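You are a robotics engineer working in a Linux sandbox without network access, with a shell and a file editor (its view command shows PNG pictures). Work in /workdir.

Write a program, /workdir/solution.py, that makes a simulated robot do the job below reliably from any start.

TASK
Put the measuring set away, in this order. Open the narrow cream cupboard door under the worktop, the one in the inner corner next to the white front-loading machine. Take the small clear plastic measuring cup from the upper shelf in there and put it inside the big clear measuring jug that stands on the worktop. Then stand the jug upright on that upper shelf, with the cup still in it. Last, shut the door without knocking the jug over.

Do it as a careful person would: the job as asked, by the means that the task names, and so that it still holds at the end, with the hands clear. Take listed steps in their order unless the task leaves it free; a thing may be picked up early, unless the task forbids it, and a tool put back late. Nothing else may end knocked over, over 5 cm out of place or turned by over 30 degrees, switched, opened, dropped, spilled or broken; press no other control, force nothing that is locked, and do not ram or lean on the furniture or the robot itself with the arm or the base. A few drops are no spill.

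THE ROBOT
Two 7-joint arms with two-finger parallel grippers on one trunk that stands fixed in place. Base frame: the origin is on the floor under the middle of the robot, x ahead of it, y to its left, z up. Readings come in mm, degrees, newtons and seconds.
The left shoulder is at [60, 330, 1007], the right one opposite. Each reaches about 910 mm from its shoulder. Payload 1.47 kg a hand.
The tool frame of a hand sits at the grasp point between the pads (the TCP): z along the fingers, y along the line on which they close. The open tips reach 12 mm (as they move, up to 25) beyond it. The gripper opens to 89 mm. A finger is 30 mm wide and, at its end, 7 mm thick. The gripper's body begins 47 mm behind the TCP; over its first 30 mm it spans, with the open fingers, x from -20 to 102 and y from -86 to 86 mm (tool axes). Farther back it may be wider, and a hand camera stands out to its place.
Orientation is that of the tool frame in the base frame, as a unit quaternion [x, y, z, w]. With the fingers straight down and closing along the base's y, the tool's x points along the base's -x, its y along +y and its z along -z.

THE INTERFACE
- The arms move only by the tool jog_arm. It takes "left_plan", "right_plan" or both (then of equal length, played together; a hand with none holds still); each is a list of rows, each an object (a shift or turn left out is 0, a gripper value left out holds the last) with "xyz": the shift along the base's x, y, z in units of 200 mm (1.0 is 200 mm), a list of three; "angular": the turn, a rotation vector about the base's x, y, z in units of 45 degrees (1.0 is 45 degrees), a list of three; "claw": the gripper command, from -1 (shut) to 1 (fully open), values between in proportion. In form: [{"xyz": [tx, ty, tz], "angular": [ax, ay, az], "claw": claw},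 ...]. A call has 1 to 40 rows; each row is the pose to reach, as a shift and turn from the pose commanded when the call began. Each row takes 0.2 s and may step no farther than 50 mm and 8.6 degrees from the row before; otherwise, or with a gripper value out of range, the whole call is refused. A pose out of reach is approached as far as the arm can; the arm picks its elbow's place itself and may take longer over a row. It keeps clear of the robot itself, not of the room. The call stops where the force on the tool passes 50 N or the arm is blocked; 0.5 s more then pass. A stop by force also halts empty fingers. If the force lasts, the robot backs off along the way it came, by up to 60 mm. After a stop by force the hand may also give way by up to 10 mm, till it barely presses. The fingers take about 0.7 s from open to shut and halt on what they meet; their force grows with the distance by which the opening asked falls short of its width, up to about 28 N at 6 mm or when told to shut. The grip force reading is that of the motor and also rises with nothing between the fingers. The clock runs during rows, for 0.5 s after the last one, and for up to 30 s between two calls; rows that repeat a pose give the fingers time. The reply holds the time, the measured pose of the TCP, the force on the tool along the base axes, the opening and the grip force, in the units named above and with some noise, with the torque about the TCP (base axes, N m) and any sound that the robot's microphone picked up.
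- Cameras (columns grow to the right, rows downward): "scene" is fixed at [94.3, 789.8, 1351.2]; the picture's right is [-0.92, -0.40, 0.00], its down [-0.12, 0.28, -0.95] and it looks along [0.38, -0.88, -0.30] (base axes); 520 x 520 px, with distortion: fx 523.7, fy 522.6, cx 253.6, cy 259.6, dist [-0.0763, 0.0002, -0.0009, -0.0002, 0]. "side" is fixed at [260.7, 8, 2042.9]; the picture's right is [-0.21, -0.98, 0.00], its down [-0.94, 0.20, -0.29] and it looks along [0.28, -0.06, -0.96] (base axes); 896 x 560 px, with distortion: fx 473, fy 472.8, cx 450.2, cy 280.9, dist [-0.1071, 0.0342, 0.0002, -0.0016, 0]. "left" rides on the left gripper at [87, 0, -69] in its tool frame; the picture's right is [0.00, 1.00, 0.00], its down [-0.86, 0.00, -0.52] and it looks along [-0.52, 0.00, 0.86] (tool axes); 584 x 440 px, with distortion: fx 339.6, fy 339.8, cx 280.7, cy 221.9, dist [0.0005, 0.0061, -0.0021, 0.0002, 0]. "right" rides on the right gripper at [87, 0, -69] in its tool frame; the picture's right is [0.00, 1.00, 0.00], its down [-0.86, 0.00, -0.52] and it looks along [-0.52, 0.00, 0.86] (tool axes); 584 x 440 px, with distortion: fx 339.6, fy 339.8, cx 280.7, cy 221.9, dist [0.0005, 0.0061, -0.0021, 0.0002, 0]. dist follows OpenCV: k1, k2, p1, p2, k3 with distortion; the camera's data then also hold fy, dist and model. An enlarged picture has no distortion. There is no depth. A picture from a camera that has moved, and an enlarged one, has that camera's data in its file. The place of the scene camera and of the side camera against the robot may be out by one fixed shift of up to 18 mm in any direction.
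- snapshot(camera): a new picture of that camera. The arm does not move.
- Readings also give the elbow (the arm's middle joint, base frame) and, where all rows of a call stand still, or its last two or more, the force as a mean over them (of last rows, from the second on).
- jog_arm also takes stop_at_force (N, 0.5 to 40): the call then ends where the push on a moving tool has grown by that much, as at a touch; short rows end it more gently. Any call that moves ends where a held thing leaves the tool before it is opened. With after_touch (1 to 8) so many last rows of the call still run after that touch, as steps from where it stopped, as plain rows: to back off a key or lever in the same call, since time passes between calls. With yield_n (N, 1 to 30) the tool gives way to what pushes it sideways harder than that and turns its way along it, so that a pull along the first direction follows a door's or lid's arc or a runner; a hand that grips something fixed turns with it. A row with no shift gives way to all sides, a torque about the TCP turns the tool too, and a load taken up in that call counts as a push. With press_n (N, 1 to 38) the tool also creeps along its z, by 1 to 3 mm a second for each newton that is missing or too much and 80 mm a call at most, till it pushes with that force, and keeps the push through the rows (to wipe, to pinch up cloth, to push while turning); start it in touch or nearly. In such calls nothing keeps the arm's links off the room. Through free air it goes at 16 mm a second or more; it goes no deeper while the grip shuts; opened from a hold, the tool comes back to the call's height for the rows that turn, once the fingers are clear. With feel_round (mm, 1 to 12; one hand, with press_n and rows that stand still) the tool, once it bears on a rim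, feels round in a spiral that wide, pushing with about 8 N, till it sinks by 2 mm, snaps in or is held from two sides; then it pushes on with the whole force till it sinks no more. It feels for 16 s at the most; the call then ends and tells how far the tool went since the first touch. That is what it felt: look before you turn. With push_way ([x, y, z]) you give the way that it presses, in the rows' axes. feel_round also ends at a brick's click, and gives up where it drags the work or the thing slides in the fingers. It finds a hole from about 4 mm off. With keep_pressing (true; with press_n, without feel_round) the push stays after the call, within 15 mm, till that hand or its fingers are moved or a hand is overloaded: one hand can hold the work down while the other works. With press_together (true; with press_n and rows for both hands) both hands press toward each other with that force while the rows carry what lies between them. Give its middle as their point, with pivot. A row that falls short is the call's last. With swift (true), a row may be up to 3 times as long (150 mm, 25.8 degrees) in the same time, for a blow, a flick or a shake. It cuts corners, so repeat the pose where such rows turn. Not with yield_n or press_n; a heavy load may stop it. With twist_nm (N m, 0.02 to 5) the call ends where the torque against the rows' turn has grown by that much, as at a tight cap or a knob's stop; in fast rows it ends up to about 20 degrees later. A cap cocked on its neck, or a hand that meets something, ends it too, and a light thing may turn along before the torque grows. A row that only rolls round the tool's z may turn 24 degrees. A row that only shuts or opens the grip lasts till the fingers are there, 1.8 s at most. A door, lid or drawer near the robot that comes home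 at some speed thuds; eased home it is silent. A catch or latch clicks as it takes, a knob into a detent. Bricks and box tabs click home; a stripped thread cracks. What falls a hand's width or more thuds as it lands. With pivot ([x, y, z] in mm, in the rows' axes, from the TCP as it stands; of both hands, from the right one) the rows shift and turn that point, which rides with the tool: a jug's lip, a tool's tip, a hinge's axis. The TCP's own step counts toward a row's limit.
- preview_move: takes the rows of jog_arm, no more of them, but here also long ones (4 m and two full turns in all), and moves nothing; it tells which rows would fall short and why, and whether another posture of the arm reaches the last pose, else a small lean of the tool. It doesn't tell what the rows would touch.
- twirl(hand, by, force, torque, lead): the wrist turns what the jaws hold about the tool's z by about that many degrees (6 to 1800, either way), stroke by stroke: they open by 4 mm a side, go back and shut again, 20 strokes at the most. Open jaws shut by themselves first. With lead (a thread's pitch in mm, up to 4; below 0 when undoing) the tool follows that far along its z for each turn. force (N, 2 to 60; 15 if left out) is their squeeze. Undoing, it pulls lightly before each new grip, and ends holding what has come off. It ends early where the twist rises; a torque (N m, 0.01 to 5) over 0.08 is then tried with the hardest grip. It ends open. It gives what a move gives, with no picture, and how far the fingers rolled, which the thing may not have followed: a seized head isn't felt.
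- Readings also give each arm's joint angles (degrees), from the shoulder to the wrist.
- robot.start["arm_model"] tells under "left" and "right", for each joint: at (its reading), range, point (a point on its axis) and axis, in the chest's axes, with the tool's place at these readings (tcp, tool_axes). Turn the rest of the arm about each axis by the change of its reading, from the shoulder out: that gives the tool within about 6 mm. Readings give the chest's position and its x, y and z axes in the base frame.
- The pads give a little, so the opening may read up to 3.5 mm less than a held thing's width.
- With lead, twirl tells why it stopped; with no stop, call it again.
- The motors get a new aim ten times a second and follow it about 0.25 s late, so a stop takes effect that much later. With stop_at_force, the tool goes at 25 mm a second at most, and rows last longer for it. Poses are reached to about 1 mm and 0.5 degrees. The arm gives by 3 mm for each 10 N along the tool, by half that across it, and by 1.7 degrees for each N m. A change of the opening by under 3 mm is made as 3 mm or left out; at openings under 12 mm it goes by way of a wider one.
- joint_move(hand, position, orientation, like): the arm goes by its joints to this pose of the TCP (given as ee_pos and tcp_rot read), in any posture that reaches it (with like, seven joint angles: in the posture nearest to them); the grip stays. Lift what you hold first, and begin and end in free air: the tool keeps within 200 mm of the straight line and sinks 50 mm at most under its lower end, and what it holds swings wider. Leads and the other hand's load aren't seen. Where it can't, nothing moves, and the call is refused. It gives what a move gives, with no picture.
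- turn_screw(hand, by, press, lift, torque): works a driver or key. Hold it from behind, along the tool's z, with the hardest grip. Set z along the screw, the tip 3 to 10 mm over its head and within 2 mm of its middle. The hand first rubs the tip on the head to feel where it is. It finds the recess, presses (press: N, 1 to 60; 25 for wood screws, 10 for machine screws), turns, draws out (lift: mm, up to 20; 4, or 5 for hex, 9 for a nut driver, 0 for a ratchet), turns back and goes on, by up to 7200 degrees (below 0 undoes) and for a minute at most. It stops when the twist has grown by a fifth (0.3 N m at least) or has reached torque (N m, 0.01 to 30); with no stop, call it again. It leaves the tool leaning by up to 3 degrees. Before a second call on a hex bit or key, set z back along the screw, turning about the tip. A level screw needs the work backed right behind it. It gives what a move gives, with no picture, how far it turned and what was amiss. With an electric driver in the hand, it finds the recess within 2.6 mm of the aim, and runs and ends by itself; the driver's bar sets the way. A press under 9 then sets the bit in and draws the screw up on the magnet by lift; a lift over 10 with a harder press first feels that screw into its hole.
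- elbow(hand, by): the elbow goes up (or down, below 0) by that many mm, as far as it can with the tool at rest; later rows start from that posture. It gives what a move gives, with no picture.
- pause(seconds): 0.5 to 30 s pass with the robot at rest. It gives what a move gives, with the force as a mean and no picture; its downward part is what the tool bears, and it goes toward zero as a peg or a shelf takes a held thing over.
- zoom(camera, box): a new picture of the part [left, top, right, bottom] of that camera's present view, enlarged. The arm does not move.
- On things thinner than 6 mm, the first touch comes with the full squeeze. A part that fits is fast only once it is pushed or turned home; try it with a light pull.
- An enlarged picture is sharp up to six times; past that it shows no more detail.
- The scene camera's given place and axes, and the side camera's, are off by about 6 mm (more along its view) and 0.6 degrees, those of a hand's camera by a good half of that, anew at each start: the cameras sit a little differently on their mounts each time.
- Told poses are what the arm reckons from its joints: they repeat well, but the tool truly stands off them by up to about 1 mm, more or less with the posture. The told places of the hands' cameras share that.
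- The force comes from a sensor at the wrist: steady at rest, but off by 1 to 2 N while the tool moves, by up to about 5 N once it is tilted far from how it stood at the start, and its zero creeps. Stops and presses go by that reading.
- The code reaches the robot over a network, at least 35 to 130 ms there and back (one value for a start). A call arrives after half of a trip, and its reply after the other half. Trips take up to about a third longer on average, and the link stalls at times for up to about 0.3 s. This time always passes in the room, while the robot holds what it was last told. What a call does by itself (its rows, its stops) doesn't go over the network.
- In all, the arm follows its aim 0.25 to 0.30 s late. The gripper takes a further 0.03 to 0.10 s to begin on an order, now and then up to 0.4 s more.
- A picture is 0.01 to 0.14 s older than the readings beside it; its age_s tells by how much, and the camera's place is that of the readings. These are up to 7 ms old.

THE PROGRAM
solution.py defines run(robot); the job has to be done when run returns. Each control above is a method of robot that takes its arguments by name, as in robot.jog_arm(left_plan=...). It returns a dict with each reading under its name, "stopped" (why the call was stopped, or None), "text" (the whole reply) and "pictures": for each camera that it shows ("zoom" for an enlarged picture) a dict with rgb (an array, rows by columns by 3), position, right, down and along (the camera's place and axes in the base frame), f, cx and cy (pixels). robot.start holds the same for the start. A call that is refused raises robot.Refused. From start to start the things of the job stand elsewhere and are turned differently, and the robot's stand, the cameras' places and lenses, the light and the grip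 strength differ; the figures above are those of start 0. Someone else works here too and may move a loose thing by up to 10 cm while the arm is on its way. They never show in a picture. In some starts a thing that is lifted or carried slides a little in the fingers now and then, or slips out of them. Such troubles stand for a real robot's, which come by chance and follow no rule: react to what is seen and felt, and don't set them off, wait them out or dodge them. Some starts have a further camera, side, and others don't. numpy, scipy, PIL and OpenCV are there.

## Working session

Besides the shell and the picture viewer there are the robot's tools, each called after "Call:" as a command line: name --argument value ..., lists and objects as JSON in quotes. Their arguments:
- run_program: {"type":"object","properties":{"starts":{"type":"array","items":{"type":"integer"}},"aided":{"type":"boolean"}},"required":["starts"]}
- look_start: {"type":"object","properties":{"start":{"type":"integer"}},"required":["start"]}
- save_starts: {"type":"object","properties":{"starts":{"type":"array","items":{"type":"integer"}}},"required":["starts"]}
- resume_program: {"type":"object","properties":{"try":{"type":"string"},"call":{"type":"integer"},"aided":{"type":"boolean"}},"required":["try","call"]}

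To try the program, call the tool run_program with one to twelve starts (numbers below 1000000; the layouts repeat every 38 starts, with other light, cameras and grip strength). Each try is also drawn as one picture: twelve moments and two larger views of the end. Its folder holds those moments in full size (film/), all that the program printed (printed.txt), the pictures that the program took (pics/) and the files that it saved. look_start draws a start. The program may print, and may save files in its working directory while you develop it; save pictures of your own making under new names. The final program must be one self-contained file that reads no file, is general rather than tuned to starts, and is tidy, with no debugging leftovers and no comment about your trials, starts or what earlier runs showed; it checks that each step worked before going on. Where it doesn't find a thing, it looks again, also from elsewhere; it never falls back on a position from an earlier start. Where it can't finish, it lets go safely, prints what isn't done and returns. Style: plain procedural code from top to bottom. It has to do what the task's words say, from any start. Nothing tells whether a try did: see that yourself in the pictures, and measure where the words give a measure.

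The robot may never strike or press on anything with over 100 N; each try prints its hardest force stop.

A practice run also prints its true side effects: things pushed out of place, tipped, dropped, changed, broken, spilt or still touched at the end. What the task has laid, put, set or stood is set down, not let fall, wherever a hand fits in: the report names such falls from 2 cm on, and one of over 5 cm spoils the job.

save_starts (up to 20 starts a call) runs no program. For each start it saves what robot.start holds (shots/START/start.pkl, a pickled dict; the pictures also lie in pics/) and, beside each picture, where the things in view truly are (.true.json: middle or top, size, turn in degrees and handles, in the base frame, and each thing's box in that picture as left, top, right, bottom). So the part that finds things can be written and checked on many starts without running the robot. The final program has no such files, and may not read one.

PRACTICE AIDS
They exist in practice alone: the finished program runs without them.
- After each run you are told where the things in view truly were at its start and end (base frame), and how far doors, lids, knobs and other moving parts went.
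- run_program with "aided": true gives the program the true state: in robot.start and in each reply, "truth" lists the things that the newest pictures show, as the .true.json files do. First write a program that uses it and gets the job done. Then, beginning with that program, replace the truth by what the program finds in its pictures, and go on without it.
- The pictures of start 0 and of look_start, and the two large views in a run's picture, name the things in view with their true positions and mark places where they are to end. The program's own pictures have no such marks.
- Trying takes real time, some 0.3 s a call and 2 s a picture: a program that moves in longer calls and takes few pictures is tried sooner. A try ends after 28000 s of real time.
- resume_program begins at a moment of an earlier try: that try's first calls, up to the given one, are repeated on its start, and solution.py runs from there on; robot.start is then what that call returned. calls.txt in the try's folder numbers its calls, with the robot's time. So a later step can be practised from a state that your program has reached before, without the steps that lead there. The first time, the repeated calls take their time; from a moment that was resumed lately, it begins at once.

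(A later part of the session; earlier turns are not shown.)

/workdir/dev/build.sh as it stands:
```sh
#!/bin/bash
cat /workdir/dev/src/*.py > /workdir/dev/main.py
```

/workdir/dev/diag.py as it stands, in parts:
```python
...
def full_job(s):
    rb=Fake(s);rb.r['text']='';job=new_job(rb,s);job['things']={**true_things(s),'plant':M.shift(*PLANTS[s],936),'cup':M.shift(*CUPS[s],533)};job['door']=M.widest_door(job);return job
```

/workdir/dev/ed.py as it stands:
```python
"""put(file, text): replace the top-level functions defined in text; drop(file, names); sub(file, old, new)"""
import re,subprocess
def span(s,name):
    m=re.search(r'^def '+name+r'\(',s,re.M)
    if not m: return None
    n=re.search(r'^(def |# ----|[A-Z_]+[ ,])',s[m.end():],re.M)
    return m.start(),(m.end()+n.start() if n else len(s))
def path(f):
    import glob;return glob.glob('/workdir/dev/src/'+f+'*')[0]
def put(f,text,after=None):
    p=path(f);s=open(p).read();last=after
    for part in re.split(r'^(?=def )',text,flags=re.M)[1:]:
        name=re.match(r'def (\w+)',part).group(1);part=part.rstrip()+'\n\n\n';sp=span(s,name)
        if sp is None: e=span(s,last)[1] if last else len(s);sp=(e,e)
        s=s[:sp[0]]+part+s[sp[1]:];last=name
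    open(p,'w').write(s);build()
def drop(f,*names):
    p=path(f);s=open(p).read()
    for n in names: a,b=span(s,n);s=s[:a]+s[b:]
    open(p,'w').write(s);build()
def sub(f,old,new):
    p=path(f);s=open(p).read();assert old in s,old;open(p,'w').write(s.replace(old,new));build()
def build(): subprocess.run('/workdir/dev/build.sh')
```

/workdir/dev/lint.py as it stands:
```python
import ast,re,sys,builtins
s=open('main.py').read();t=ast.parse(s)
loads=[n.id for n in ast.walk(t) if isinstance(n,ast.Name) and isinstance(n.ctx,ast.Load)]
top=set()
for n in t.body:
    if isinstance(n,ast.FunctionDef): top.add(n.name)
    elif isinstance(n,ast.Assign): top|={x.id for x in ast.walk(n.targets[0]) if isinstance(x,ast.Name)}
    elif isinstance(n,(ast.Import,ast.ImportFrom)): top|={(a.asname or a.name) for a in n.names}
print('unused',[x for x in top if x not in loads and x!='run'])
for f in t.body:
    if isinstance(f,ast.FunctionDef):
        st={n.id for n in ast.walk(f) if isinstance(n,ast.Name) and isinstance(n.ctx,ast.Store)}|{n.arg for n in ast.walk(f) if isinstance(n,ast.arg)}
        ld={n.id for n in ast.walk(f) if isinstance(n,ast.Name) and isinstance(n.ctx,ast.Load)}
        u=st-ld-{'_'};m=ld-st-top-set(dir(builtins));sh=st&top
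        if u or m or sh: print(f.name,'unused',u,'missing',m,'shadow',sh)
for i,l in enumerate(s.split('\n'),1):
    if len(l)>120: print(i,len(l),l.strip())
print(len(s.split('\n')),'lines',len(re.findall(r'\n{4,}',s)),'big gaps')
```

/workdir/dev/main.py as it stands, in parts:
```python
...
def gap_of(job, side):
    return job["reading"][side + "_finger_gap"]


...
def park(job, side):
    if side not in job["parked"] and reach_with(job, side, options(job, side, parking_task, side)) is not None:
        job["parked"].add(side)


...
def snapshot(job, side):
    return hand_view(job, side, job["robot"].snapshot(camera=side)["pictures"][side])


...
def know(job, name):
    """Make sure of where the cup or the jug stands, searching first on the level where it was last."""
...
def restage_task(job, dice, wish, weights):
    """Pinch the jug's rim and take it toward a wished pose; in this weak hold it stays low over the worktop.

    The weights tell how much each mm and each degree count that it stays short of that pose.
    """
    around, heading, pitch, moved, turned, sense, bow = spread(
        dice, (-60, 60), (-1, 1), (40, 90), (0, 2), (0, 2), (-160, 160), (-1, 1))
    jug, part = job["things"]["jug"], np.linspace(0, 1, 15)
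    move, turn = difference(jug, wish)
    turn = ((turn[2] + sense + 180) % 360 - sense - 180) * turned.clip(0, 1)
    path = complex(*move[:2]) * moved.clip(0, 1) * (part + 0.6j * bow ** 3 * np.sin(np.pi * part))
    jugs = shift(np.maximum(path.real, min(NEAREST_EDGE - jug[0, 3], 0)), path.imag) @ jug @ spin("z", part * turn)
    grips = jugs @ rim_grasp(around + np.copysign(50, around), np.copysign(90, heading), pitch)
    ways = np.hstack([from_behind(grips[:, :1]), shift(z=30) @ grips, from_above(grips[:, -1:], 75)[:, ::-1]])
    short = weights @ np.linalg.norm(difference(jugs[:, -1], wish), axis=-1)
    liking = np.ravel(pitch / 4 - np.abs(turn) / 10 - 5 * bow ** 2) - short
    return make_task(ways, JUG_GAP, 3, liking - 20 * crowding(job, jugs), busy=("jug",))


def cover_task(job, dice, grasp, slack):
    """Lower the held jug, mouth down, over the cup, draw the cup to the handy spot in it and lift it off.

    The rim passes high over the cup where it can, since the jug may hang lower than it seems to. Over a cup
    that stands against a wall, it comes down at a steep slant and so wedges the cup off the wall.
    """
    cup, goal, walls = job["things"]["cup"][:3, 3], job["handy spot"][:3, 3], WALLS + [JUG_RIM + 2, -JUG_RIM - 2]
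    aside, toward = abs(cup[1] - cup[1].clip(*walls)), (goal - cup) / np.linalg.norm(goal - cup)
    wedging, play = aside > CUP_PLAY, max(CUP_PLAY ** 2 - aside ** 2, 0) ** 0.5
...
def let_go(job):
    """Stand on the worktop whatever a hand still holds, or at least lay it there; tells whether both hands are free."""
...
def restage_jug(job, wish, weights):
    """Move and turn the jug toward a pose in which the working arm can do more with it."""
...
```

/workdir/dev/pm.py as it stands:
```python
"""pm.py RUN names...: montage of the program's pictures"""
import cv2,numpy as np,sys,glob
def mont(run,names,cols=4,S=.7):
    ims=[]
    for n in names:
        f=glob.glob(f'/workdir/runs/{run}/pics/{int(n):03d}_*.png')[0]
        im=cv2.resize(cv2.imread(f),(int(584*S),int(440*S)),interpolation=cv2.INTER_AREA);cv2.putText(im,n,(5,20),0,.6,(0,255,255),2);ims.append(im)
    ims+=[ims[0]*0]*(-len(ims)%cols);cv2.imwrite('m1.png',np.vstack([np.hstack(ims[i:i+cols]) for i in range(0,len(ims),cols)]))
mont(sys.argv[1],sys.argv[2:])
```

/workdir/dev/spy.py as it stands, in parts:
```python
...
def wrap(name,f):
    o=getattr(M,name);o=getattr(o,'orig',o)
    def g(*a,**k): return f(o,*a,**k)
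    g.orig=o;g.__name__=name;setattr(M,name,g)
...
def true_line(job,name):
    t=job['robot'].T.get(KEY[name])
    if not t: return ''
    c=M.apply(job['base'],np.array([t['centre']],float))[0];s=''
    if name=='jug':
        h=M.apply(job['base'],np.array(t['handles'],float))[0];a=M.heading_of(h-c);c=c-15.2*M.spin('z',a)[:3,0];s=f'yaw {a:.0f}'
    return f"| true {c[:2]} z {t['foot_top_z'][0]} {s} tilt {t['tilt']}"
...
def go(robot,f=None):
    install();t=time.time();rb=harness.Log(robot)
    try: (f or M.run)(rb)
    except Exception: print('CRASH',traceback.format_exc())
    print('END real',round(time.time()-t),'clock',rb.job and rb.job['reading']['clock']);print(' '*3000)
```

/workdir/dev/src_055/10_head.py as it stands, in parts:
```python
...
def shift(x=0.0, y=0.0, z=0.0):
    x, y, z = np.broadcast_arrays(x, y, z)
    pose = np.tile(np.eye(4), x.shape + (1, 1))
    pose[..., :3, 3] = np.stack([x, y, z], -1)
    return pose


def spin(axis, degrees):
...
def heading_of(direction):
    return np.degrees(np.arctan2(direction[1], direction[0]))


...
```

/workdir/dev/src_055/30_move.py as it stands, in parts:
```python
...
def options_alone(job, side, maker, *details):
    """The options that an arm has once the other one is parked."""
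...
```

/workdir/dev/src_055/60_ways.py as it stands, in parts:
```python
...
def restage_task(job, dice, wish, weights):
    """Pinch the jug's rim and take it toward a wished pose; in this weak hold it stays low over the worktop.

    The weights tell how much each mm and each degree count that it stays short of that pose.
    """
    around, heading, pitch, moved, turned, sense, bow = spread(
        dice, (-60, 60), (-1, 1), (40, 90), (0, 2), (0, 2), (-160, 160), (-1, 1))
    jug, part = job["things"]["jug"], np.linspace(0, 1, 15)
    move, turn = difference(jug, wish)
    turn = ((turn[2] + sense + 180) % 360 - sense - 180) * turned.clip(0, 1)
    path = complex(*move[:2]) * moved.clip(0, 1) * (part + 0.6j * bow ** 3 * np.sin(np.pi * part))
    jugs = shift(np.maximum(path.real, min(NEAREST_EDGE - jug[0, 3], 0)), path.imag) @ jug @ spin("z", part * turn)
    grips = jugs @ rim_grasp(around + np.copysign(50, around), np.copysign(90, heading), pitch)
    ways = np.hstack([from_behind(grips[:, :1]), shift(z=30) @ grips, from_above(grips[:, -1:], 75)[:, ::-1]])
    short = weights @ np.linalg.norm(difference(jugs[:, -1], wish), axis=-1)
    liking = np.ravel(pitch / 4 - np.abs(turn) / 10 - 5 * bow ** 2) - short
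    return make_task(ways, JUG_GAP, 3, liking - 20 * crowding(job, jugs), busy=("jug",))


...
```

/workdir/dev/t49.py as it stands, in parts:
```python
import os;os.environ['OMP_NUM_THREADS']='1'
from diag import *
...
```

```bash
cd /workdir/dev && grep -n -B1 -A3 "around, heading, pitch" src_027/*.py src_030/*.py src_036/*.py src_aided/*.py | cut -c1-220 | head -70
cat > t50.py <<'EOF'
import os;os.environ['OMP_NUM_THREADS']='1'
from diag import *
import sys
np.set_printoptions(precision=0,suppress=True,linewidth=200)
SRC=inspect.getsource(M.restage_task)
def variant(ar,p):
    exec(SRC.replace('(-60, 60), (-1, 1), (40, 90)',f'(-{ar}, {ar}), (-1, 1), ({p}, 90)'),M.__dict__)
CASES=[(0,0),(7,45),(7,90),(10,0),(10,45),(10,90),(20,45),(30,0),(30,45)]
for s,a in CASES[int(sys.argv[1])::2]:
    job=full_job(s);job['random']=np.random.default_rng(s);job['sure']={};job['worker']='right'
    job['things']['jug']=j=M.shift(100*np.cos(np.radians(a)),100*np.sin(np.radians(a)))@job['things']['jug']
    wish=M.shift(100,-250,936)@M.spin('z',200);out=[]
    for ar,p in ((60,40),(95,40),(60,28),(95,28)):
        variant(ar,p);r=[]
        for h in ('right','left'):
            t=M.options_alone(job,h,M.restage_task,wish,(0.25,1))
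            r.append(round(t['room'].max()) if t else None)
        out.append(f'{ar}/{p}:{r}')
    print(s,a,j[:2,3],round(M.heading_of(j[:,0])),' '.join(out),flush=True)
EOF
(timeout 500 python t50.py 0 > o1.txt 2>&1 &) ; timeout 500 python t50.py 1 > o2.txt 2>&1; sleep 25; cat o1.txt o2.txt
```

```text
src_027/60_ways.py-2-
src_027/60_ways.py:3:def rim_grasp(around, heading, pitch):
src_027/60_ways.py-4-    """The tool in the jug's frame, pinching the wall so many degrees from the handle; heading is 90 or -90."""
src_027/60_ways.py-5-    sine, cosine = np.sin(np.radians(pitch)), np.cos(np.radians(pitch))
src_027/60_ways.py-6-    depth = np.minimum(47 * sine - 20 * cosine - 3, 20)
--
src_030/60_ways.py-2-
src_030/60_ways.py:3:def rim_grasp(around, heading, pitch):
src_030/60_ways.py-4-    """The tool in the jug's frame, pinching the wall so many degrees from the handle; heading is 90 or -90."""
src_030/60_ways.py-5-    sine, cosine = np.sin(np.radians(pitch)), np.cos(np.radians(pitch))
src_030/60_ways.py-6-    depth = np.minimum(47 * sine - 20 * cosine - 3, 20)
--
src_036/60_ways.py-2-
src_036/60_ways.py:3:def rim_grasp(around, heading, pitch):
src_036/60_ways.py-4-    """The tool in the jug's frame, pinching the wall so many degrees from the handle; heading is 90 or -90."""
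src_036/60_ways.py-5-    sine, cosine = np.sin(np.radians(pitch)), np.cos(np.radians(pitch))
src_036/60_ways.py-6-    depth = np.minimum(47 * sine - 20 * cosine - 3, 20)
--
src_036/60_ways.py-54-    """
src_036/60_ways.py:55:    around, heading, pitch, moved, turned, sense, bow = spread(
src_036/60_ways.py-56-        dice, (-60, 60), (-1, 1), (40, 90), (0, 2), (0, 2), (-160, 160), (-1, 1))
src_036/60_ways.py-57-    jug, part = job["things"]["jug"], np.linspace(0, 1, 15)
src_036/60_ways.py-58-    move, turn = difference(jug, wish)
--
src_aided/60_ways.py-2-
src_aided/60_ways.py:3:def rim_grasp(around, heading, pitch):
src_aided/60_ways.py-4-    """The tool in the jug's frame, pinching the wall so many degrees from the handle; heading is 90 or -90."""
src_aided/60_ways.py-5-    sine, cosine = np.sin(np.radians(pitch)), np.cos(np.radians(pitch))
src_aided/60_ways.py-6-    depth = np.minimum(47 * sine - 20 * cosine - 3, 20)
0 0 [256. -83.] 140 60/40:[None, None] 95/40:[46, None] 60/28:[None, None] 95/28:[58, None]
7 90 [ 79. 102.] 168 60/40:[None, None] 95/40:[34, None] 60/28:[None, 35] 95/28:[53, 36]
10 45 [186. 111.] 68 60/40:[None, None] 95/40:[None, None] 60/28:[None, None] 95/28:[None, None]
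20 45 [117.  97.] -19 60/40:[None, None] 95/40:[None, None] 60/28:[29, None] 95/28:[21, None]
7 45 [149.  73.] 168 60/40:[None, None] 95/40:[29, None] 60/28:[None, None] 95/28:[49, None]
10 0 [215.  40.] 68 60/40:[None, None] 95/40:[None, None] 60/28:[31, None] 95/28:[31, None]
10 90 [115. 140.] 68 60/40:[None, None] 95/40:[None, None] 60/28:[None, None] 95/28:[None, None]
30 0 [ 431. -263.] 19 60/40:[None, None] 95/40:[None, None] 60/28:[37, None] 95/28:[22, None]
```

```bash
cd /workdir/dev && grep -n -A14 "^def restage_task" src_027/60_ways.py src_aided/60_ways.py | cut -c1-200; cat o1.txt; cat s_full.py; cat spy.py; cat s_grip.py | head -60; grep -l "rim_grasp" *.py
```

```text
0 0 [256. -83.] 140 60/40:[None, None] 95/40:[46, None] 60/28:[None, None] 95/28:[58, None]
7 90 [ 79. 102.] 168 60/40:[None, None] 95/40:[34, None] 60/28:[None, 35] 95/28:[53, 36]
10 45 [186. 111.] 68 60/40:[None, None] 95/40:[None, None] 60/28:[None, None] 95/28:[None, None]
20 45 [117.  97.] -19 60/40:[None, None] 95/40:[None, None] 60/28:[29, None] 95/28:[21, None]
30 45 [ 402. -192.] 19 60/40:[None, None] 95/40:[None, None] 60/28:[12, None] 95/28:[12, None]
import sys;sys.path.insert(0,'/workdir/dev')
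import spy
def run(robot): spy.go(robot)
"""Development only: logs calls, plans and fits of main.py."""
import os
os.environ['OMP_NUM_THREADS']='1'
import sys,time,pickle,numpy as np,cv2,traceback
import main as M, harness, data, sim, vis
np.set_printoptions(precision=1,suppress=True,linewidth=200)
def wrap(name,f):
    o=getattr(M,name);o=getattr(o,'orig',o)
    def g(*a,**k): return f(o,*a,**k)
    g.orig=o;g.__name__=name;setattr(M,name,g)
NODS=[]
KEY={'jug':'measuring jug','cup':'egg water measure'}
def true_line(job,name):
    t=job['robot'].T.get(KEY[name])
    if not t: return ''
    c=M.apply(job['base'],np.array([t['centre']],float))[0];s=''
    if name=='jug':
        h=M.apply(job['base'],np.array(t['handles'],float))[0];a=M.heading_of(h-c);c=c-15.2*M.spin('z',a)[:3,0];s=f'yaw {a:.0f}'
    return f"| true {c[:2]} z {t['foot_top_z'][0]} {s} tilt {t['tilt']}"
def install():
    def best_fit(o,job,views,tint,edges,poses_of,ranges):
        r=o(job,views,tint,edges,poses_of,ranges);rb=job['robot'];rb.job=job;fr=sys._getframe(2);who=fr.f_code.co_name;name=fr.f_locals.get('name','')
        if who!='calibrate_camera':
            v=views[0];print(f'   FIT[{rb.n}] {who} {name} {r[0][:3,3]} yaw {M.heading_of(r[0][:,0]):.0f} tilt {np.degrees(np.arccos(r[0][2,2].clip(-1,1))):.0f} q {r[1]:.2f} share {r[2]:.2f}',true_line(job,name) if name else '')
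            cv2.imwrite(f'f{rb.n:03d}.jpg',data.label(data.draw(v,edges,r[0]),f'{rb.n} {who} {r[1]:.2f}'))
            pickle.dump({**v,'truth':dict(rb.T),'room':job['room'],'fit':r,'name':name,'held':job['held'],'belief':dict(job['things']),'guess':fr.f_locals.get('guess'),'ranges':ranges,'tint':tint,'tool':fr.f_locals.get('tool')},open(f'w{rb.n:03d}_{who}.pkl','wb'))
        return r
    wrap('best_fit',best_fit)
    def measure(o,job,side):
        h=job['held'];n=job['robot'].n;o(job,side)
        if job['robot'].n>n:
            import wv;T=M.tool_pose(job,side);g=np.linalg.inv(wv.held_truth(job['robot'].T[KEY['jug']],job['base'],T))@T
            print(f"   GRASP[{n+1}] moved {M.slippage(h[1],job['held'][1]):.0f} error {M.slippage(g,job['held'][1]):.0f} sure {job['sure']['jug']} true pads {(g@M.shift(z=10))[:3,3]} pitch {M.heading_of(-g[[0,2],2]):.0f}")
            if NODS:
                V=[]
                for a,b in NODS:
                    if a or b: M.glide(job,side,T@M.spin('x',a)@M.spin('y',b))
                    v=M.snapshot(job,side);U=M.tool_pose(job,side)
                    V.append({**v,'pose':np.linalg.inv(U)@v['pose'],'g':np.linalg.inv(wv.held_truth(job['robot'].T[KEY['jug']],job['base'],U))@U,'n':n,'tool':U,'before':h[1]})
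                M.glide(job,side,T);pickle.dump(V,open(f'nod{n:03d}.pkl','wb'))
                if M.slippage(g,job['held'][1])>12: job['held']='jug',g;print('   (grasp set from truth)')
                job['sure']['jug']=True
    wrap('measure_grasp',measure)
    def plan(o,job,side,task):
        t=time.time();r=o(job,side,task);print('   route',side,len(task['room']),r and sim.route_least(job,side,r),round(time.time()-t,1));return r
    wrap('plan_route',plan)
    def options(o,job,side,maker,*d):
        t=time.time();r=o(job,side,maker,*d);print('   options',side,maker.__name__,r and (len(r['room']),round(r['room'].max())),round(time.time()-t,1));return r
    wrap('options',options)
    def step(o,job,*a):
        n=o.__name__;job['robot'].job=job
        if n in('nest_cup','shelve_jug','shut_door','open_door','fetch_cup','lower_cup_into_jug','cover_and_draw'):
            pickle.dump({k:v for k,v in job.items() if k not in('robot','stock')},open(f"job{job['robot'].n:03d}_{n}.pkl",'wb'))
        print('>>',n,*[x for x in a if isinstance(x,(str,float,int))]);r=o(job,*a);print('<<',n,r);return r
    for n in 'survey search open_door nest_cup shelve_jug shut_door fetch_cup draw_cup_near cover_and_draw restage_jug set_aside pick lower lower_cup_into_jug lose_hold grip set_down'.split():
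        if hasattr(M,n): wrap(n,step)
def go(robot,f=None):
    install();t=time.time();rb=harness.Log(robot)
    try: (f or M.run)(rb)
    except Exception: print('CRASH',traceback.format_exc())
    print('END real',round(time.time()-t),'clock',rb.job and rb.job['reading']['clock']);print(' '*3000)
import sys;sys.path.insert(0,'/workdir/dev')
from harness import *
from cups import *
def run(robot):
    job=begin(robot,4);s=4;side='right';job['worker']=side;job['door']=70;job['parked']={'left'}
    job['things'].update(plant=M.shift(*PLANTS[s],936))
    aid(job)
    def rel():
        T=job['robot'].T;fresh(job,side,'jug','in');B=job['base'];P=M.tool_pose(job,side)[:3,3];j=T['measuring jug']
        print('  rel centre',M.apply(B,np.array([j['centre']],float))[0]-P,'handle',M.apply(B,np.array(j['handles'],float))[0]-P,'tilt',j['tilt'],'gap',M.gap_of(job,side),'t',job['reading']['clock'])
    G=M.shift(94,0,85)@M.aim(180,30)@M.shift(z=5)
    def task(job,dice):
        return M.make_task(job['things']['jug']@G@M.shift(z=-np.linspace(70,0,4)+0*dice[:,:1]),50,3,busy=('jug',))
    way=M.reach_with(job,side,M.options(job,side,task));rel()
    M.glide(job,side,way[1:],stop_at_force=4);M.set_gap(job,side,0);rel()
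    X=M.shift(z=60)@M.tool_pose(job,side)
    for k in range(24):
        M.glide(job,side,M.shift(0,40*(k%2),60*(k%2))@X,12);rel()
        if M.gap_of(job,side)<1: break
    print(' '*3000)
main.py
t10.py
t14.py
```

```bash
cd /workdir/dev && cat harness.py; cat s_draw.py; grep -n -B2 -A16 "rim_grasp(" src_027/60_ways.py | sed -n 20,80p | cut -c1-180
```

```text
"""Development only: logs calls and views, gives the truth."""
import os
os.environ['OMP_NUM_THREADS']='1'
import pickle,time,numpy as np,vis,sim
import main as M
np.set_printoptions(precision=1,suppress=True,linewidth=200)
class Log:
    def __init__(s,robot): s.robot=robot;s.start=robot.start;s.Refused=robot.Refused;s.T={};s.note(robot.start);s.job=None;s.n=0
    def note(s,r):
        t=r.get('truth') or []
        if isinstance(t,dict): t=t.get('things') or sum((v if isinstance(v,list) else v.get('things',[]) for v in t.values() if isinstance(v,(list,dict))),[])
        for x in t: s.T[x['name']]=x
    def __getattr__(s,name):
        f=getattr(s.robot,name)
        def g(**kw):
            r=f(**kw);s.n+=1;s.note(r);j=s.job
            h=kw.get('hand') or ('left' if 'left_plan' in kw else 'right' if 'right_plan' in kw else None)
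            rest={k:(len(v) if k.endswith('plan') else v) for k,v in kw.items()}
            if h and j:
                k={**j,'reading':r}
                print(f'  [{s.n}] {name}',rest,'t',r['clock'],'p',M.tool_pose(k,h)[:3,3],'F',k['base'][:3,:3]@r[h+'_force'],'gap',M.gap_of(k,h),'STOP '+str(r['stopped']) if r.get('stopped') else '',[l for l in r['text'].split('\n') if 'sound' in l.lower() or 'heard' in l.lower()] or '')
            else: print(f'  [{s.n}] {name}',rest)
            return r
        return g
def layout_of(st):
    best=None
    for s in range(38):
        o=pickle.load(open(f'/workdir/shots/{s}/start.pkl','rb'))
        d=np.abs(o['pictures']['left']['rgb'][::8,::8].astype(float)/o['pictures']['left']['rgb'].mean((0,1))-st['pictures']['left']['rgb'][::8,::8]/st['pictures']['left']['rgb'].mean((0,1))).mean()
        if best is None or d<best[0]: best=(d,s)
    return best[1]
def begin(robot,s=None):
    rb=Log(robot)
    if s is None:
        j=rb.T.get('measuring jug')
        s=min(range(38),key=lambda k:np.linalg.norm(np.subtract(vis.truth(k)['measuring jug']['centre'],j['centre']))) if j else layout_of(robot.start)
    job=sim.new_job(rb,s);rb.job=job;job['things']=sim.true_things(s);job['layout']=s
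    print('layout',s,{k:v[:2,3] for k,v in job['things'].items()})
    pr=getattr(M.plan_route,'orig',M.plan_route)
    def plan(job,side,task):
        t=time.time();r=pr(job,side,task);print('   route',side,len(task['room']),r and sim.route_least(job,side,r),round(time.time()-t,1));return r
    plan.orig=pr;M.plan_route=plan
    return job
def true_cup(job):
    c=job['robot'].T.get('egg water measure')
    return None if c is None else np.linalg.inv(sim.room_of(job['layout']))@M.shift(*c['centre'][:2],c['foot_top_z'][0])
def keep(job,name,view):
    if view is not None:
        n=job['robot'].n
        pickle.dump({**view,'truth':dict(job['robot'].T),'layout':job['layout'],'room':job['room'],'reading':{k:v for k,v in job['reading'].items() if k!='pictures'}},open(f'v{n:03d}_{name}.pkl','wb'))
def true_pose(job,name):
    if name=='cup': return true_cup(job)
    j=job['robot'].T['measuring jug'];X=sim.true_things(job['layout'],job['robot'].T)['jug'];X[2,3]=j['foot_top_z'][0];return X
def report(job,tag):
    T=job['robot'].T;o=[]
    for n,k in (('jug','measuring jug'),('cup','egg water measure')):
        if k in T: X=true_pose(job,n);o.append(f"{n} {X[:3,3]} yaw {M.heading_of(X[:,0]):.0f} tilt {T[k]['tilt']}")
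    print('TRUE',tag,' | '.join(o))
def aided_look(job,side,name):
    keep(job,name+'near',M.snapshot(job,side));report(job,'look '+name)
    X=true_pose(job,name)
    if name=='cup': X=M.shift(*X[:3,3])
    job['things'][name]=X;return True
def spy(job):
    """snapshots after grips and releases"""
    sg=getattr(M.set_gap,'orig',M.set_gap);rw=getattr(M.reach_with,'orig',M.reach_with)
    def set_gap(job,side,gap):
        keep(job,'before',M.snapshot(job,side));report(job,'before gap')
        r=sg(job,side,gap);keep(job,'after',M.snapshot(job,side));report(job,'after gap');return r
    def reach_with(job,side,task):
        if job['held']: keep(job,'held',M.snapshot(job,side));report(job,'held');print('   moment',job['reading'][side+'_moment'],'expected',(M.tool_pose(job,side)@np.linalg.inv(job['held'][1]))[:3,3])
        r=rw(job,side,task)
        if job['held']: keep(job,'held',M.snapshot(job,side));report(job,'arrived');print('   expected',(M.tool_pose(job,side)@np.linalg.inv(job['held'][1]))[:3,3])
        return r
    set_gap.orig=sg;reach_with.orig=rw;M.set_gap=set_gap;M.reach_with=reach_with
def unspy():
    M.set_gap=getattr(M.set_gap,'orig',M.set_gap);M.reach_with=getattr(M.reach_with,'orig',M.reach_with)
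SIZE={'jug':(72,125),'cup':(38,70)}
def fresh(job,side,name,tag):
    key={'jug':'measuring jug','cup':'egg water measure'}[name];old=job['robot'].T.pop(key,None)
    v=M.snapshot(job,side);v['belief']={k:x.copy() for k,x in job['things'].items()};v['held']=job['held'];v['side']=side;v['door']=job['door'];keep(job,tag,v)
    if key not in job['robot'].T: print('NOT IN VIEW',name);return False
    report(job,tag);return True
def a_locate(job,side,name):
    if not fresh(job,side,name,name+'near'): job['things'].pop(name);return False
    X=true_pose(job,name)
    if job['robot'].T[{'jug':'measuring jug','cup':'egg water measure'}[name]]['tilt']>20: print('EVENT tipped',name);raise KeyError('tipped')
    if name=='cup': X=M.shift(*X[:3,3])
    d=np.linalg.norm(X[:3,3]-job['things'][name][:3,3])
    if d>12: print('EVENT moved',name,round(d))
    job['things'][name]=X;return True
def a_know(job,name):
    if name in job['things']: return True
    print('EVENT lost',name);return False
def a_grasp(job,side):
    fresh(job,side,'jug','inhand');j=job['robot'].T['measuring jug'];X=M.tool_pose(job,side)@np.linalg.inv(job['held'][1])
    Y=fit_true_jug(j,job['base'],X);d=M.difference(np.eye(4),np.linalg.inv(X)@Y);print('   in hand off by',d[0],d[1]);job['held']='jug',np.linalg.inv(Y)@M.tool_pose(job,side);return True
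def aid(job):
    M.locate,M.know,M.measure_grasp=a_locate,a_know,a_grasp
    lw=getattr(M.lower,'orig',M.lower)
    def lower(job,side,way,gap):
        name=job['held'][0];fresh(job,side,name,'held'+name);print('   expected',(M.tool_pose(job,side)@np.linalg.inv(job['held'][1]))[:3,3]);return lw(job,side,way,gap)
    lower.orig=lw;M.lower=lower
    sh=getattr(M.still_held,'orig',M.still_held)
    def still_held(job,side):
        h=job['held'];r=sh(job,side)
        if h and not r: print('EVENT slipped',h[0]);fresh(job,side,h[0],'slipped')
        return r
    still_held.orig=sh;M.still_held=still_held

A_=np.linspace(0,2*np.pi,72);HULL=np.vstack([np.c_[48.5*np.cos(A_),48.5*np.sin(A_),0*A_],np.c_[60*np.cos(A_),60*np.sin(A_),145+0*A_],[[-72,0,145],[98,0,20],[101,0,111],[96,0,130],[82,0,136]]])
def fit_true_jug(j,base,X):
    h=M.apply(base,np.array(j['handles'],float))[0];a=np.arange(-25,25,.25);H=M.shift(94.9,0,79.5)
    Y=X@H@M.spin('y',a);Y[:,:3,3]=h;Y=Y@np.linalg.inv(H);z=M.apply(Y,HULL)[...,2]
    Y=Y[np.argmin(np.abs(z.min(1)-j['foot_top_z'][0])+np.abs(z.max(1)-j['foot_top_z'][1]))]
    c=M.apply(base,np.array([j['centre']],float))[0];d=(M.heading_of(h-c)-M.heading_of(Y[:,0])+180)%360-180
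    return M.shift(*h)@M.spin('z',d)@M.shift(*-h)@Y
import sys;sys.path.insert(0,'/workdir/dev')
import spy
def glide(o,job,side,*a,**k):
    r=o(job,side,*a,**k)
    if sys._getframe(2).f_code.co_name=='cover_and_draw':
        job['robot'].snapshot(camera=side)
        print('   DRAW ran',r,'jug',spy.true_line(job,'jug'),'cup',spy.true_line(job,'cup'),'held z',job['robot'].T['measuring jug']['centre'][2])
    return r
spy.wrap('glide',glide)
def run(robot): spy.go(robot)
```

```bash
cd /workdir/dev && cat > s_rim.py <<'EOF'
import sys;sys.path.insert(0,'/workdir/dev')
import spy,inspect,numpy as np
M=spy.M
SRC=open('/workdir/dev/main.py').read();SRC=SRC[SRC.index('def restage_task'):SRC.index('def cover_task')]
def variant(a0,a1,p0,p1):
    s=SRC.replace('(-60, 60), (-1, 1), (40, 90)',f'(-{a1-a0}, {a1-a0}), (-1, 1), ({p0}, {p1})').replace('np.copysign(50, around)',f'np.copysign({a0}, around)')
    assert s!=SRC;exec(s,M.__dict__)
def set_down(o,job,side,way):
    job['robot'].snapshot(camera=side);g=job['held'][1]
    print('   RIM before set down: around',round(M.heading_of(g[:,3])),'pitch',round(np.degrees(np.arcsin(-g[2,2]))),spy.true_line(job,'jug'),'gap',M.gap_of(job,side))
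    r=o(job,side,way);job['robot'].snapshot(camera=side);print('   RIM after',r,spy.true_line(job,'jug'));return r
def probe(job):
    job['worker']='right';M.park(job,'left')
    for i,v in enumerate([(135,145,40,44),(85,100,29,31),(135,145,29,31),(120,130,40,44),(50,60,29,31),(85,100,40,44)]):
        variant(*v);print('   RIM variant',v);job['stock']={}
        if not (M.let_go(job) and M.know(job,'jug')): print('   RIM lost');break
        j=job['things']['jug'];wish=M.shift(*((200,-130) if j[0,3]<140 else (80,-200)),936)@M.spin('z',M.heading_of(j[:,0]))
        M.restage_jug(job,wish,(2,0.1))
    return False
def run(robot):
    spy.wrap('set_down',set_down);sd=M.set_down;inst=spy.install
    def install(): inst();M.set_down=sd;M.open_door=probe
    spy.install=install
    spy.go(robot)
EOF
cp s_rim.py ../solution.py
```

```text
(no output)
```

Call:
run_program --starts '[0,7]' --aided true

```text
start 0: the program ran to its end; ended at 138 s after 64 calls; force stops 0; side effects: none; picture: runs/060_start0/film.png
truly, at the start (base frame, mm): corner cupboard door middle [604.0, -120.0, 530.0], turned to 0.0 degrees (shut 0.0, open 72.0); measuring jug middle [779.0, -139.0, 1008.0], turned 95.0 degrees; potted thyme middle [558.0, -431.0, 1046.0], turned -135.0 degrees
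truly, at the end (base frame, mm): corner cupboard door middle [604.0, -120.0, 530.0], turned to 0.0 degrees (shut 0.0, open 72.0); measuring jug middle [786.0, -209.0, 1008.0], turned 80.0 degrees; potted thyme middle [558.0, -431.0, 1046.0], turned -135.0 degrees
truly, parts that move: corner cupboard door turns from 0 (shut) to 72 (open) degrees: 0 at the start, 0 to 0 on the way, 0 at the end; tumble dryer start button slides from 0 (shut) to 2 (open) mm: -0 at the start, -0 to -0 on the way, -0 at the end

start 7: the program ran to its end; ended at 178 s after 91 calls; force stops 0; side effects: none; picture: runs/060_start7/film.png
truly, at the start (base frame, mm): corner cupboard door middle [604.0, -190.0, 530.0], turned to 0.0 degrees (shut 0.0, open 72.0); measuring jug middle [778.0, -97.0, 1008.0], turned 123.0 degrees
truly, at the end (base frame, mm): corner cupboard door middle [604.0, -190.0, 530.0], turned to 0.0 degrees (shut 0.0, open 72.0); measuring jug middle [648.0, -243.0, 1008.0], turned 111.0 degrees; potted thyme middle [686.0, -513.0, 1046.0], turned -135.0 degrees
truly, parts that move: corner cupboard door turns from 0 (shut) to 72 (open) degrees: 0 at the start, 0 to 0 on the way, 0 at the end; tumble dryer start button slides from 0 (shut) to 2 (open) mm: -0 at the start, -0 to -0 on the way, -0 at the end; tumble dryer power button slides from 0 (shut) to 2 (open) mm: -0 at the start, -0 to -0 on the way, -0 at the end
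```

```bash
cd /workdir && cp /tmp/main_055.py solution.py && for d in $(ls -d runs/* | tail -2); do echo $d; grep -E "RIM|CRASH|Error|STOP|lose_hold" $d/printed.txt | cut -c1-200; done
```

```text
runs/060_start0
   RIM variant (135, 145, 40, 44)
   RIM before set down: around 136 pitch 41 | true [  79.9 -199.1] z 965.0 yaw 139 tilt 1 gap 7.6
  [16] jog_arm {'right_plan': 11, 'stop_at_force': 7} t 47.1 p [  85.6 -254.3 1068.4] F [0.4 0.1 0.6] gap 7.6 STOP stopped in row 9 (right hand): the force on the tool changed by as much as was asked;
   RIM after True | true [  81.2 -197.9] z 936.0 yaw 139 tilt 0
   RIM variant (85, 100, 29, 31)
   RIM before set down: around 99 pitch 30 | true [ 178.5 -145.2] z 965.0 yaw 131 tilt 2 gap 8.4
  [30] jog_arm {'right_plan': 11, 'stop_at_force': 7} t 75.7 p [ 145.7 -191.7 1077.5] F [1.  1.4 1.5] gap 8.4 STOP stopped in row 9 (right hand): the force on the tool changed by as much as was asked;
   RIM after True | true [ 178.4 -143.9] z 936.0 yaw 130 tilt 0
   RIM variant (135, 145, 29, 31)
   RIM before set down: around 142 pitch 30 | true [  76.7 -196.7] z 966.0 yaw 134 tilt 1 gap 5.6
  [46] jog_arm {'right_plan': 11, 'stop_at_force': 7} t 109.1 p [  82.8 -253.9 1077.5] F [1.1 0.6 0.4] gap 5.6 STOP stopped in row 10 (right hand): the force on the tool changed by as much as was aske
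   RIM after True | true [  79.1 -195.7] z 936.0 yaw 132 tilt 0
   RIM variant (120, 130, 40, 44)
   RIM before set down: around 122 pitch 42 | true [ 203.7 -129.6] z 964.0 yaw 127 tilt 1 gap 7.6
  [60] jog_arm {'right_plan': 11, 'stop_at_force': 7} t 135.0 p [ 183.3 -182.6 1067.5] F [1.  1.1 0.2] gap 7.6 STOP stopped in row 9 (right hand): the force on the tool changed by as much as was asked
   RIM after True | true [ 205.6 -130.5] z 936.0 yaw 125 tilt 0
   RIM variant (50, 60, 29, 31)
   RIM variant (85, 100, 40, 44)
runs/060_start7
   RIM variant (135, 145, 40, 44)
   RIM before set down: around 136 pitch 43 | true [ 200.4 -126. ] z 959.0 yaw 167 tilt 3 gap 6.8
  [16] jog_arm {'right_plan': 11, 'stop_at_force': 7} t 43.6 p [ 230.8 -175.  1071.2] F [-0.3 -0.1 -0.2] gap 6.8 STOP stopped in row 9 (right hand): the force on the tool changed by as much as was ask
   RIM after True | true [ 204.9 -123.7] z 936.0 yaw 161 tilt 0
   RIM variant (85, 100, 29, 31)
   RIM before set down: around 88 pitch 30 | true [  86.5 -198.6] z 963.0 yaw 158 tilt 2 gap 8.4
  [33] jog_arm {'right_plan': 11, 'stop_at_force': 7} t 74.8 p [  62.5 -250.3 1078.9] F [-0.1  0.   0.2] gap 8.4 STOP stopped in row 9 (right hand): the force on the tool changed by as much as was ask
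   RIM after True | true [  87.9 -197.2] z 936.0 yaw 158 tilt 0
   RIM variant (135, 145, 29, 31)
   RIM before set down: around 135 pitch 29 | true [ 198.2 -125.5] z 966.0 yaw 157 tilt 2 gap 6.5
  [46] jog_arm {'right_plan': 11, 'stop_at_force': 7} t 100.1 p [ 221.9 -180.5 1078.3] F [ 0.1 -0.3 -0.1] gap 6.5 STOP stopped in row 10 (right hand): the force on the tool changed by as much as was a
   RIM after True | true [ 198.8 -125.1] z 936.0 yaw 156 tilt 0
   RIM variant (120, 130, 40, 44)
   RIM before set down: around 129 pitch 41 | true [  79.6 -197.6] z 966.0 yaw 154 tilt 1 gap 8.1
  [60] jog_arm {'right_plan': 11, 'stop_at_force': 7} t 125.2 p [  92.8 -252.4 1068. ] F [-0.4 -0.5  0. ] gap 8.1 STOP stopped in row 9 (right hand): the force on the tool changed by as much as was as
   RIM after True | true [  81.  -196.3] z 936.0 yaw 153 tilt 0
   RIM variant (50, 60, 29, 31)
   RIM before set down: around -51 pitch 31 | true [ 205.4 -130.9] z 964.0 yaw 158 tilt 1 gap 7.6
  [74] jog_arm {'right_plan': 11, 'stop_at_force': 7} t 151.7 p [ 187.6  -76.9 1080.6] F [-0.5  0.1  0.2] gap 7.6 STOP stopped in row 9 (right hand): the force on the tool changed by as much as was as
   RIM after True | true [ 203.2 -133. ] z 936.0 yaw 158 tilt 0
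   RIM variant (85, 100, 40, 44)
   RIM before set down: around 98 pitch 42 | true [  83.4 -200.6] z 962.0 yaw 156 tilt 2 gap 8.4
  [87] jog_arm {'right_plan': 11, 'stop_at_force': 7} t 175.2 p [  68.2 -253.3 1067.4] F [-0.1  0.  -0.3] gap 8.4 STOP stopped in row 9 (right hand): the force on the tool changed by as much as was as
   RIM after True | true [  86.9 -198.6] z 936.0 yaw 155 tilt 0
```

```bash
cd /workdir/dev && python - <<'EOF'
from ed import *
sub('60','dice, (-60, 60), (-1, 1), (40, 90), (0, 2)','dice, (-90, 90), (-1, 1), (28, 90), (0, 2)')
sub('60','liking = np.ravel(pitch / 4 - np.abs(turn) / 10 - 5 * bow ** 2) - short',
 'firmness = np.minimum(pitch / 4, 2 * pitch - 70) - np.abs(around) / 10\n    liking = np.ravel(firmness - np.abs(turn) / 10 - 5 * bow ** 2) - short')
EOF
python lint.py; awk 'length>120' main.py; diff /tmp/main_055.py main.py; cp main.py ../solution.py; cp main.py /tmp/main_061.py; rm -rf src_061; cp -r src src_061; md5sum ../solution.py
```

```text
unused []
look_task unused {'job'} missing set() shadow set()
cup_side_task unused {'job'} missing set() shadow set()
shelf_task unused {'job'} missing set() shadow set()
worked unused set() missing {'refusal'} shadow set()
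1778 lines 0 big gaps
1286c1286
<         dice, (-60, 60), (-1, 1), (40, 90), (0, 2), (0, 2), (-160, 160), (-1, 1))
---
>         dice, (-90, 90), (-1, 1), (28, 90), (0, 2), (0, 2), (-160, 160), (-1, 1))
1295c1295,1296
<     liking = np.ravel(pitch / 4 - np.abs(turn) / 10 - 5 * bow ** 2) - short
---
>     firmness = np.minimum(pitch / 4, 2 * pitch - 70) - np.abs(around) / 10
>     liking = np.ravel(firmness - np.abs(turn) / 10 - 5 * bow ** 2) - short
6932250189ccacbbb2f3eee804019777  ../solution.py
```

Call:
run_program --starts '[197]' --aided false

```text
start 197: the program ran to its end; ended at 640 s after 238 calls; force stops 0; side effects: none; picture: runs/061_start197/film.png
truly, at the start (base frame, mm): corner cupboard door middle [604.0, -190.0, 530.0], turned to 0.0 degrees (shut 0.0, open 72.0); measuring jug middle [778.0, -97.0, 1008.0], turned 123.0 degrees
truly, at the end (base frame, mm): corner cupboard door middle [604.0, -190.0, 530.0], turned to -0.0 degrees (shut 0.0, open 72.0); egg water measure middle [752.0, -338.0, 575.0], turned 167.0 degrees; measuring jug middle [742.0, -324.0, 605.0], turned 130.0 degrees; top corner cupboard shelf top [823.0, -408.0, 533.0], turned -135.0 degrees
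truly, parts that move: corner cupboard door turns from 0 (shut) to 72 (open) degrees: 0 at the start, 0 to 69.8 on the way, -0 at the end; tumble dryer power button slides from 0 (shut) to 2 (open) mm: -0 at the start, -0 to -0 on the way, -0 at the end; tumble dryer start button slides from 0 (shut) to 2 (open) mm: -0 at the start, -0 to -0 on the way, -0 at the end; tumble dryer programme dial turns from 0 (shut) to 300 (open) degrees: -0 at the start, -0 to -0 on the way, -0 at the end; dishwasher door turns from 0 (shut) to 88 (open) degrees: -0 at the start, -0 to -0 on the way, -0 at the end; tumble dryer door turns from 0 (shut) to 100 (open) degrees: 0 at the start, 0 to 0 on the way, 0 at the end; kettle lid turns from 0 (shut) to 82 (open) degrees: -0 at the start, -0 to -0 on the way, -0 at the end; kettle switch turns from 0 (shut) to 14 (open) degrees: 0 at the start, 0 to 0 on the way, 0 at the end
```

View /workdir/runs/061_start197/film.png

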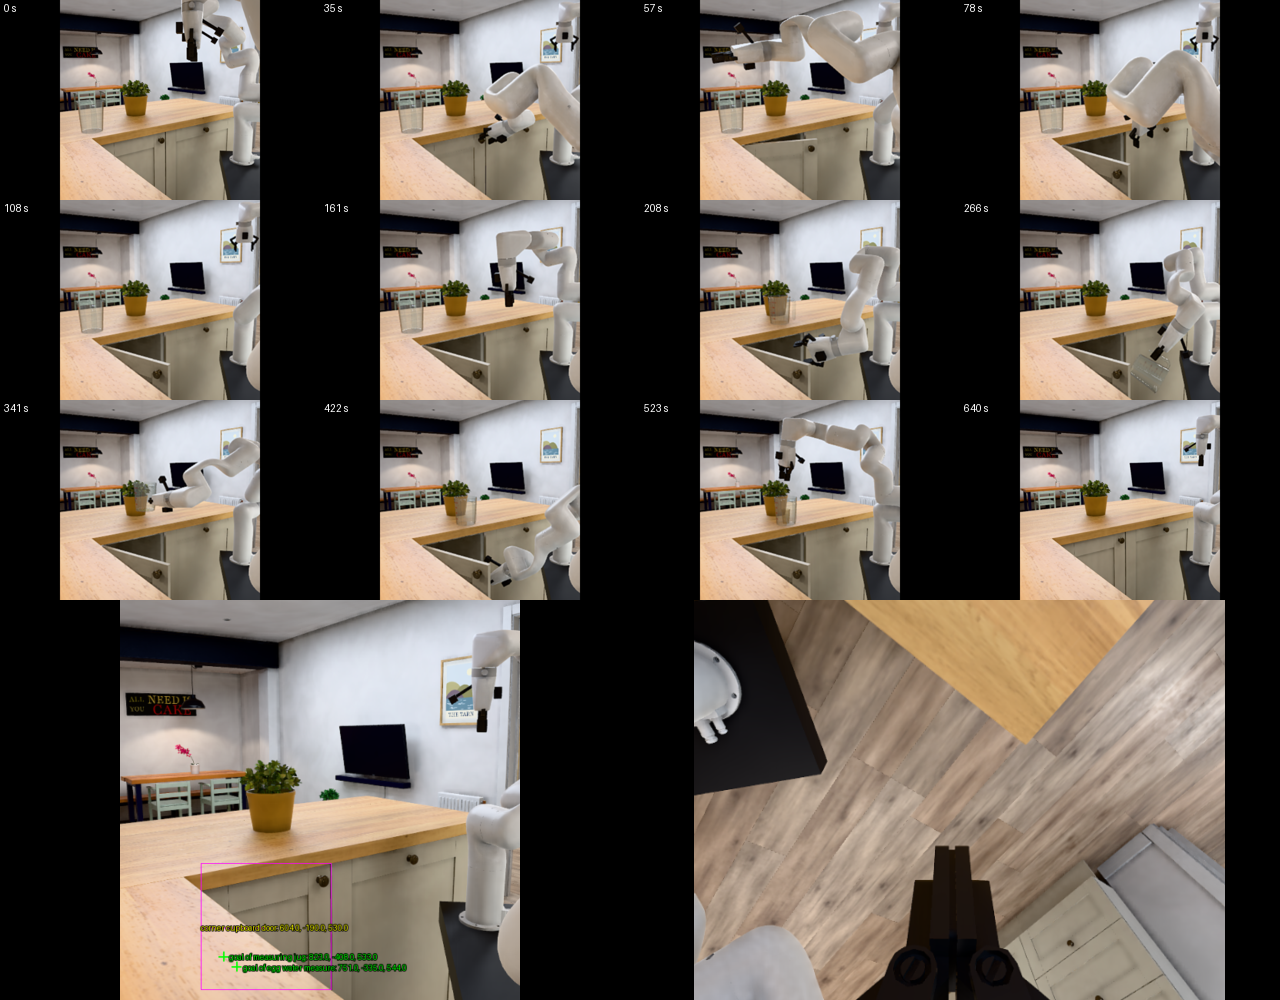

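```bash
cd /workdir/dev && sed -n 38,66p ../runs/061_start197/calls.txt | tr '\n' ';'; echo; ls ../runs/061_start197/pics | grep png | head -22 | tr '\n' ' '; python pm.py 061_start197 $(ls ../runs/061_start197/pics | grep png | sed -n 13,20p | cut -c1-3)
```

```text
38 101.3 s elbow;39 107.5 s jog_arm;40 108.6 s elbow;41 122.9 s jog_arm;42 123.8 s elbow;43 128.9 s jog_arm;44 132.1 s jog_arm;45 133.2 s elbow;46 133.3 s snapshot;47 134.0 s zoom;48 150.1 s jog_arm;49 152.9 s jog_arm;50 155.7 s jog_arm;51 156.8 s elbow;52 160.6 s jog_arm;53 161.6 s elbow;54 168.9 s jog_arm;55 169.1 s snapshot;56 171.1 s jog_arm;57 175.7 s jog_arm;58 176.8 s jog_arm;59 176.9 s snapshot;60 183.5 s jog_arm;61 185.9 s jog_arm;62 187.2 s jog_arm;63 188.9 s jog_arm;64 189.0 s snapshot;65 193.8 s jog_arm;66 196.6 s jog_arm;
000_left.png 000_right.png 000_scene.png 000_side.png 006_left.png 007_left.png 008_zoom.png 014_left.png 046_left.png 047_zoom.png 063_right.png 064_zoom.png 074_right.png 079_right.png 085_right.png 096_right.png 097_zoom.png 105_right.png 109_right.png 112_right.png 114_right.png 118_right.png 
```

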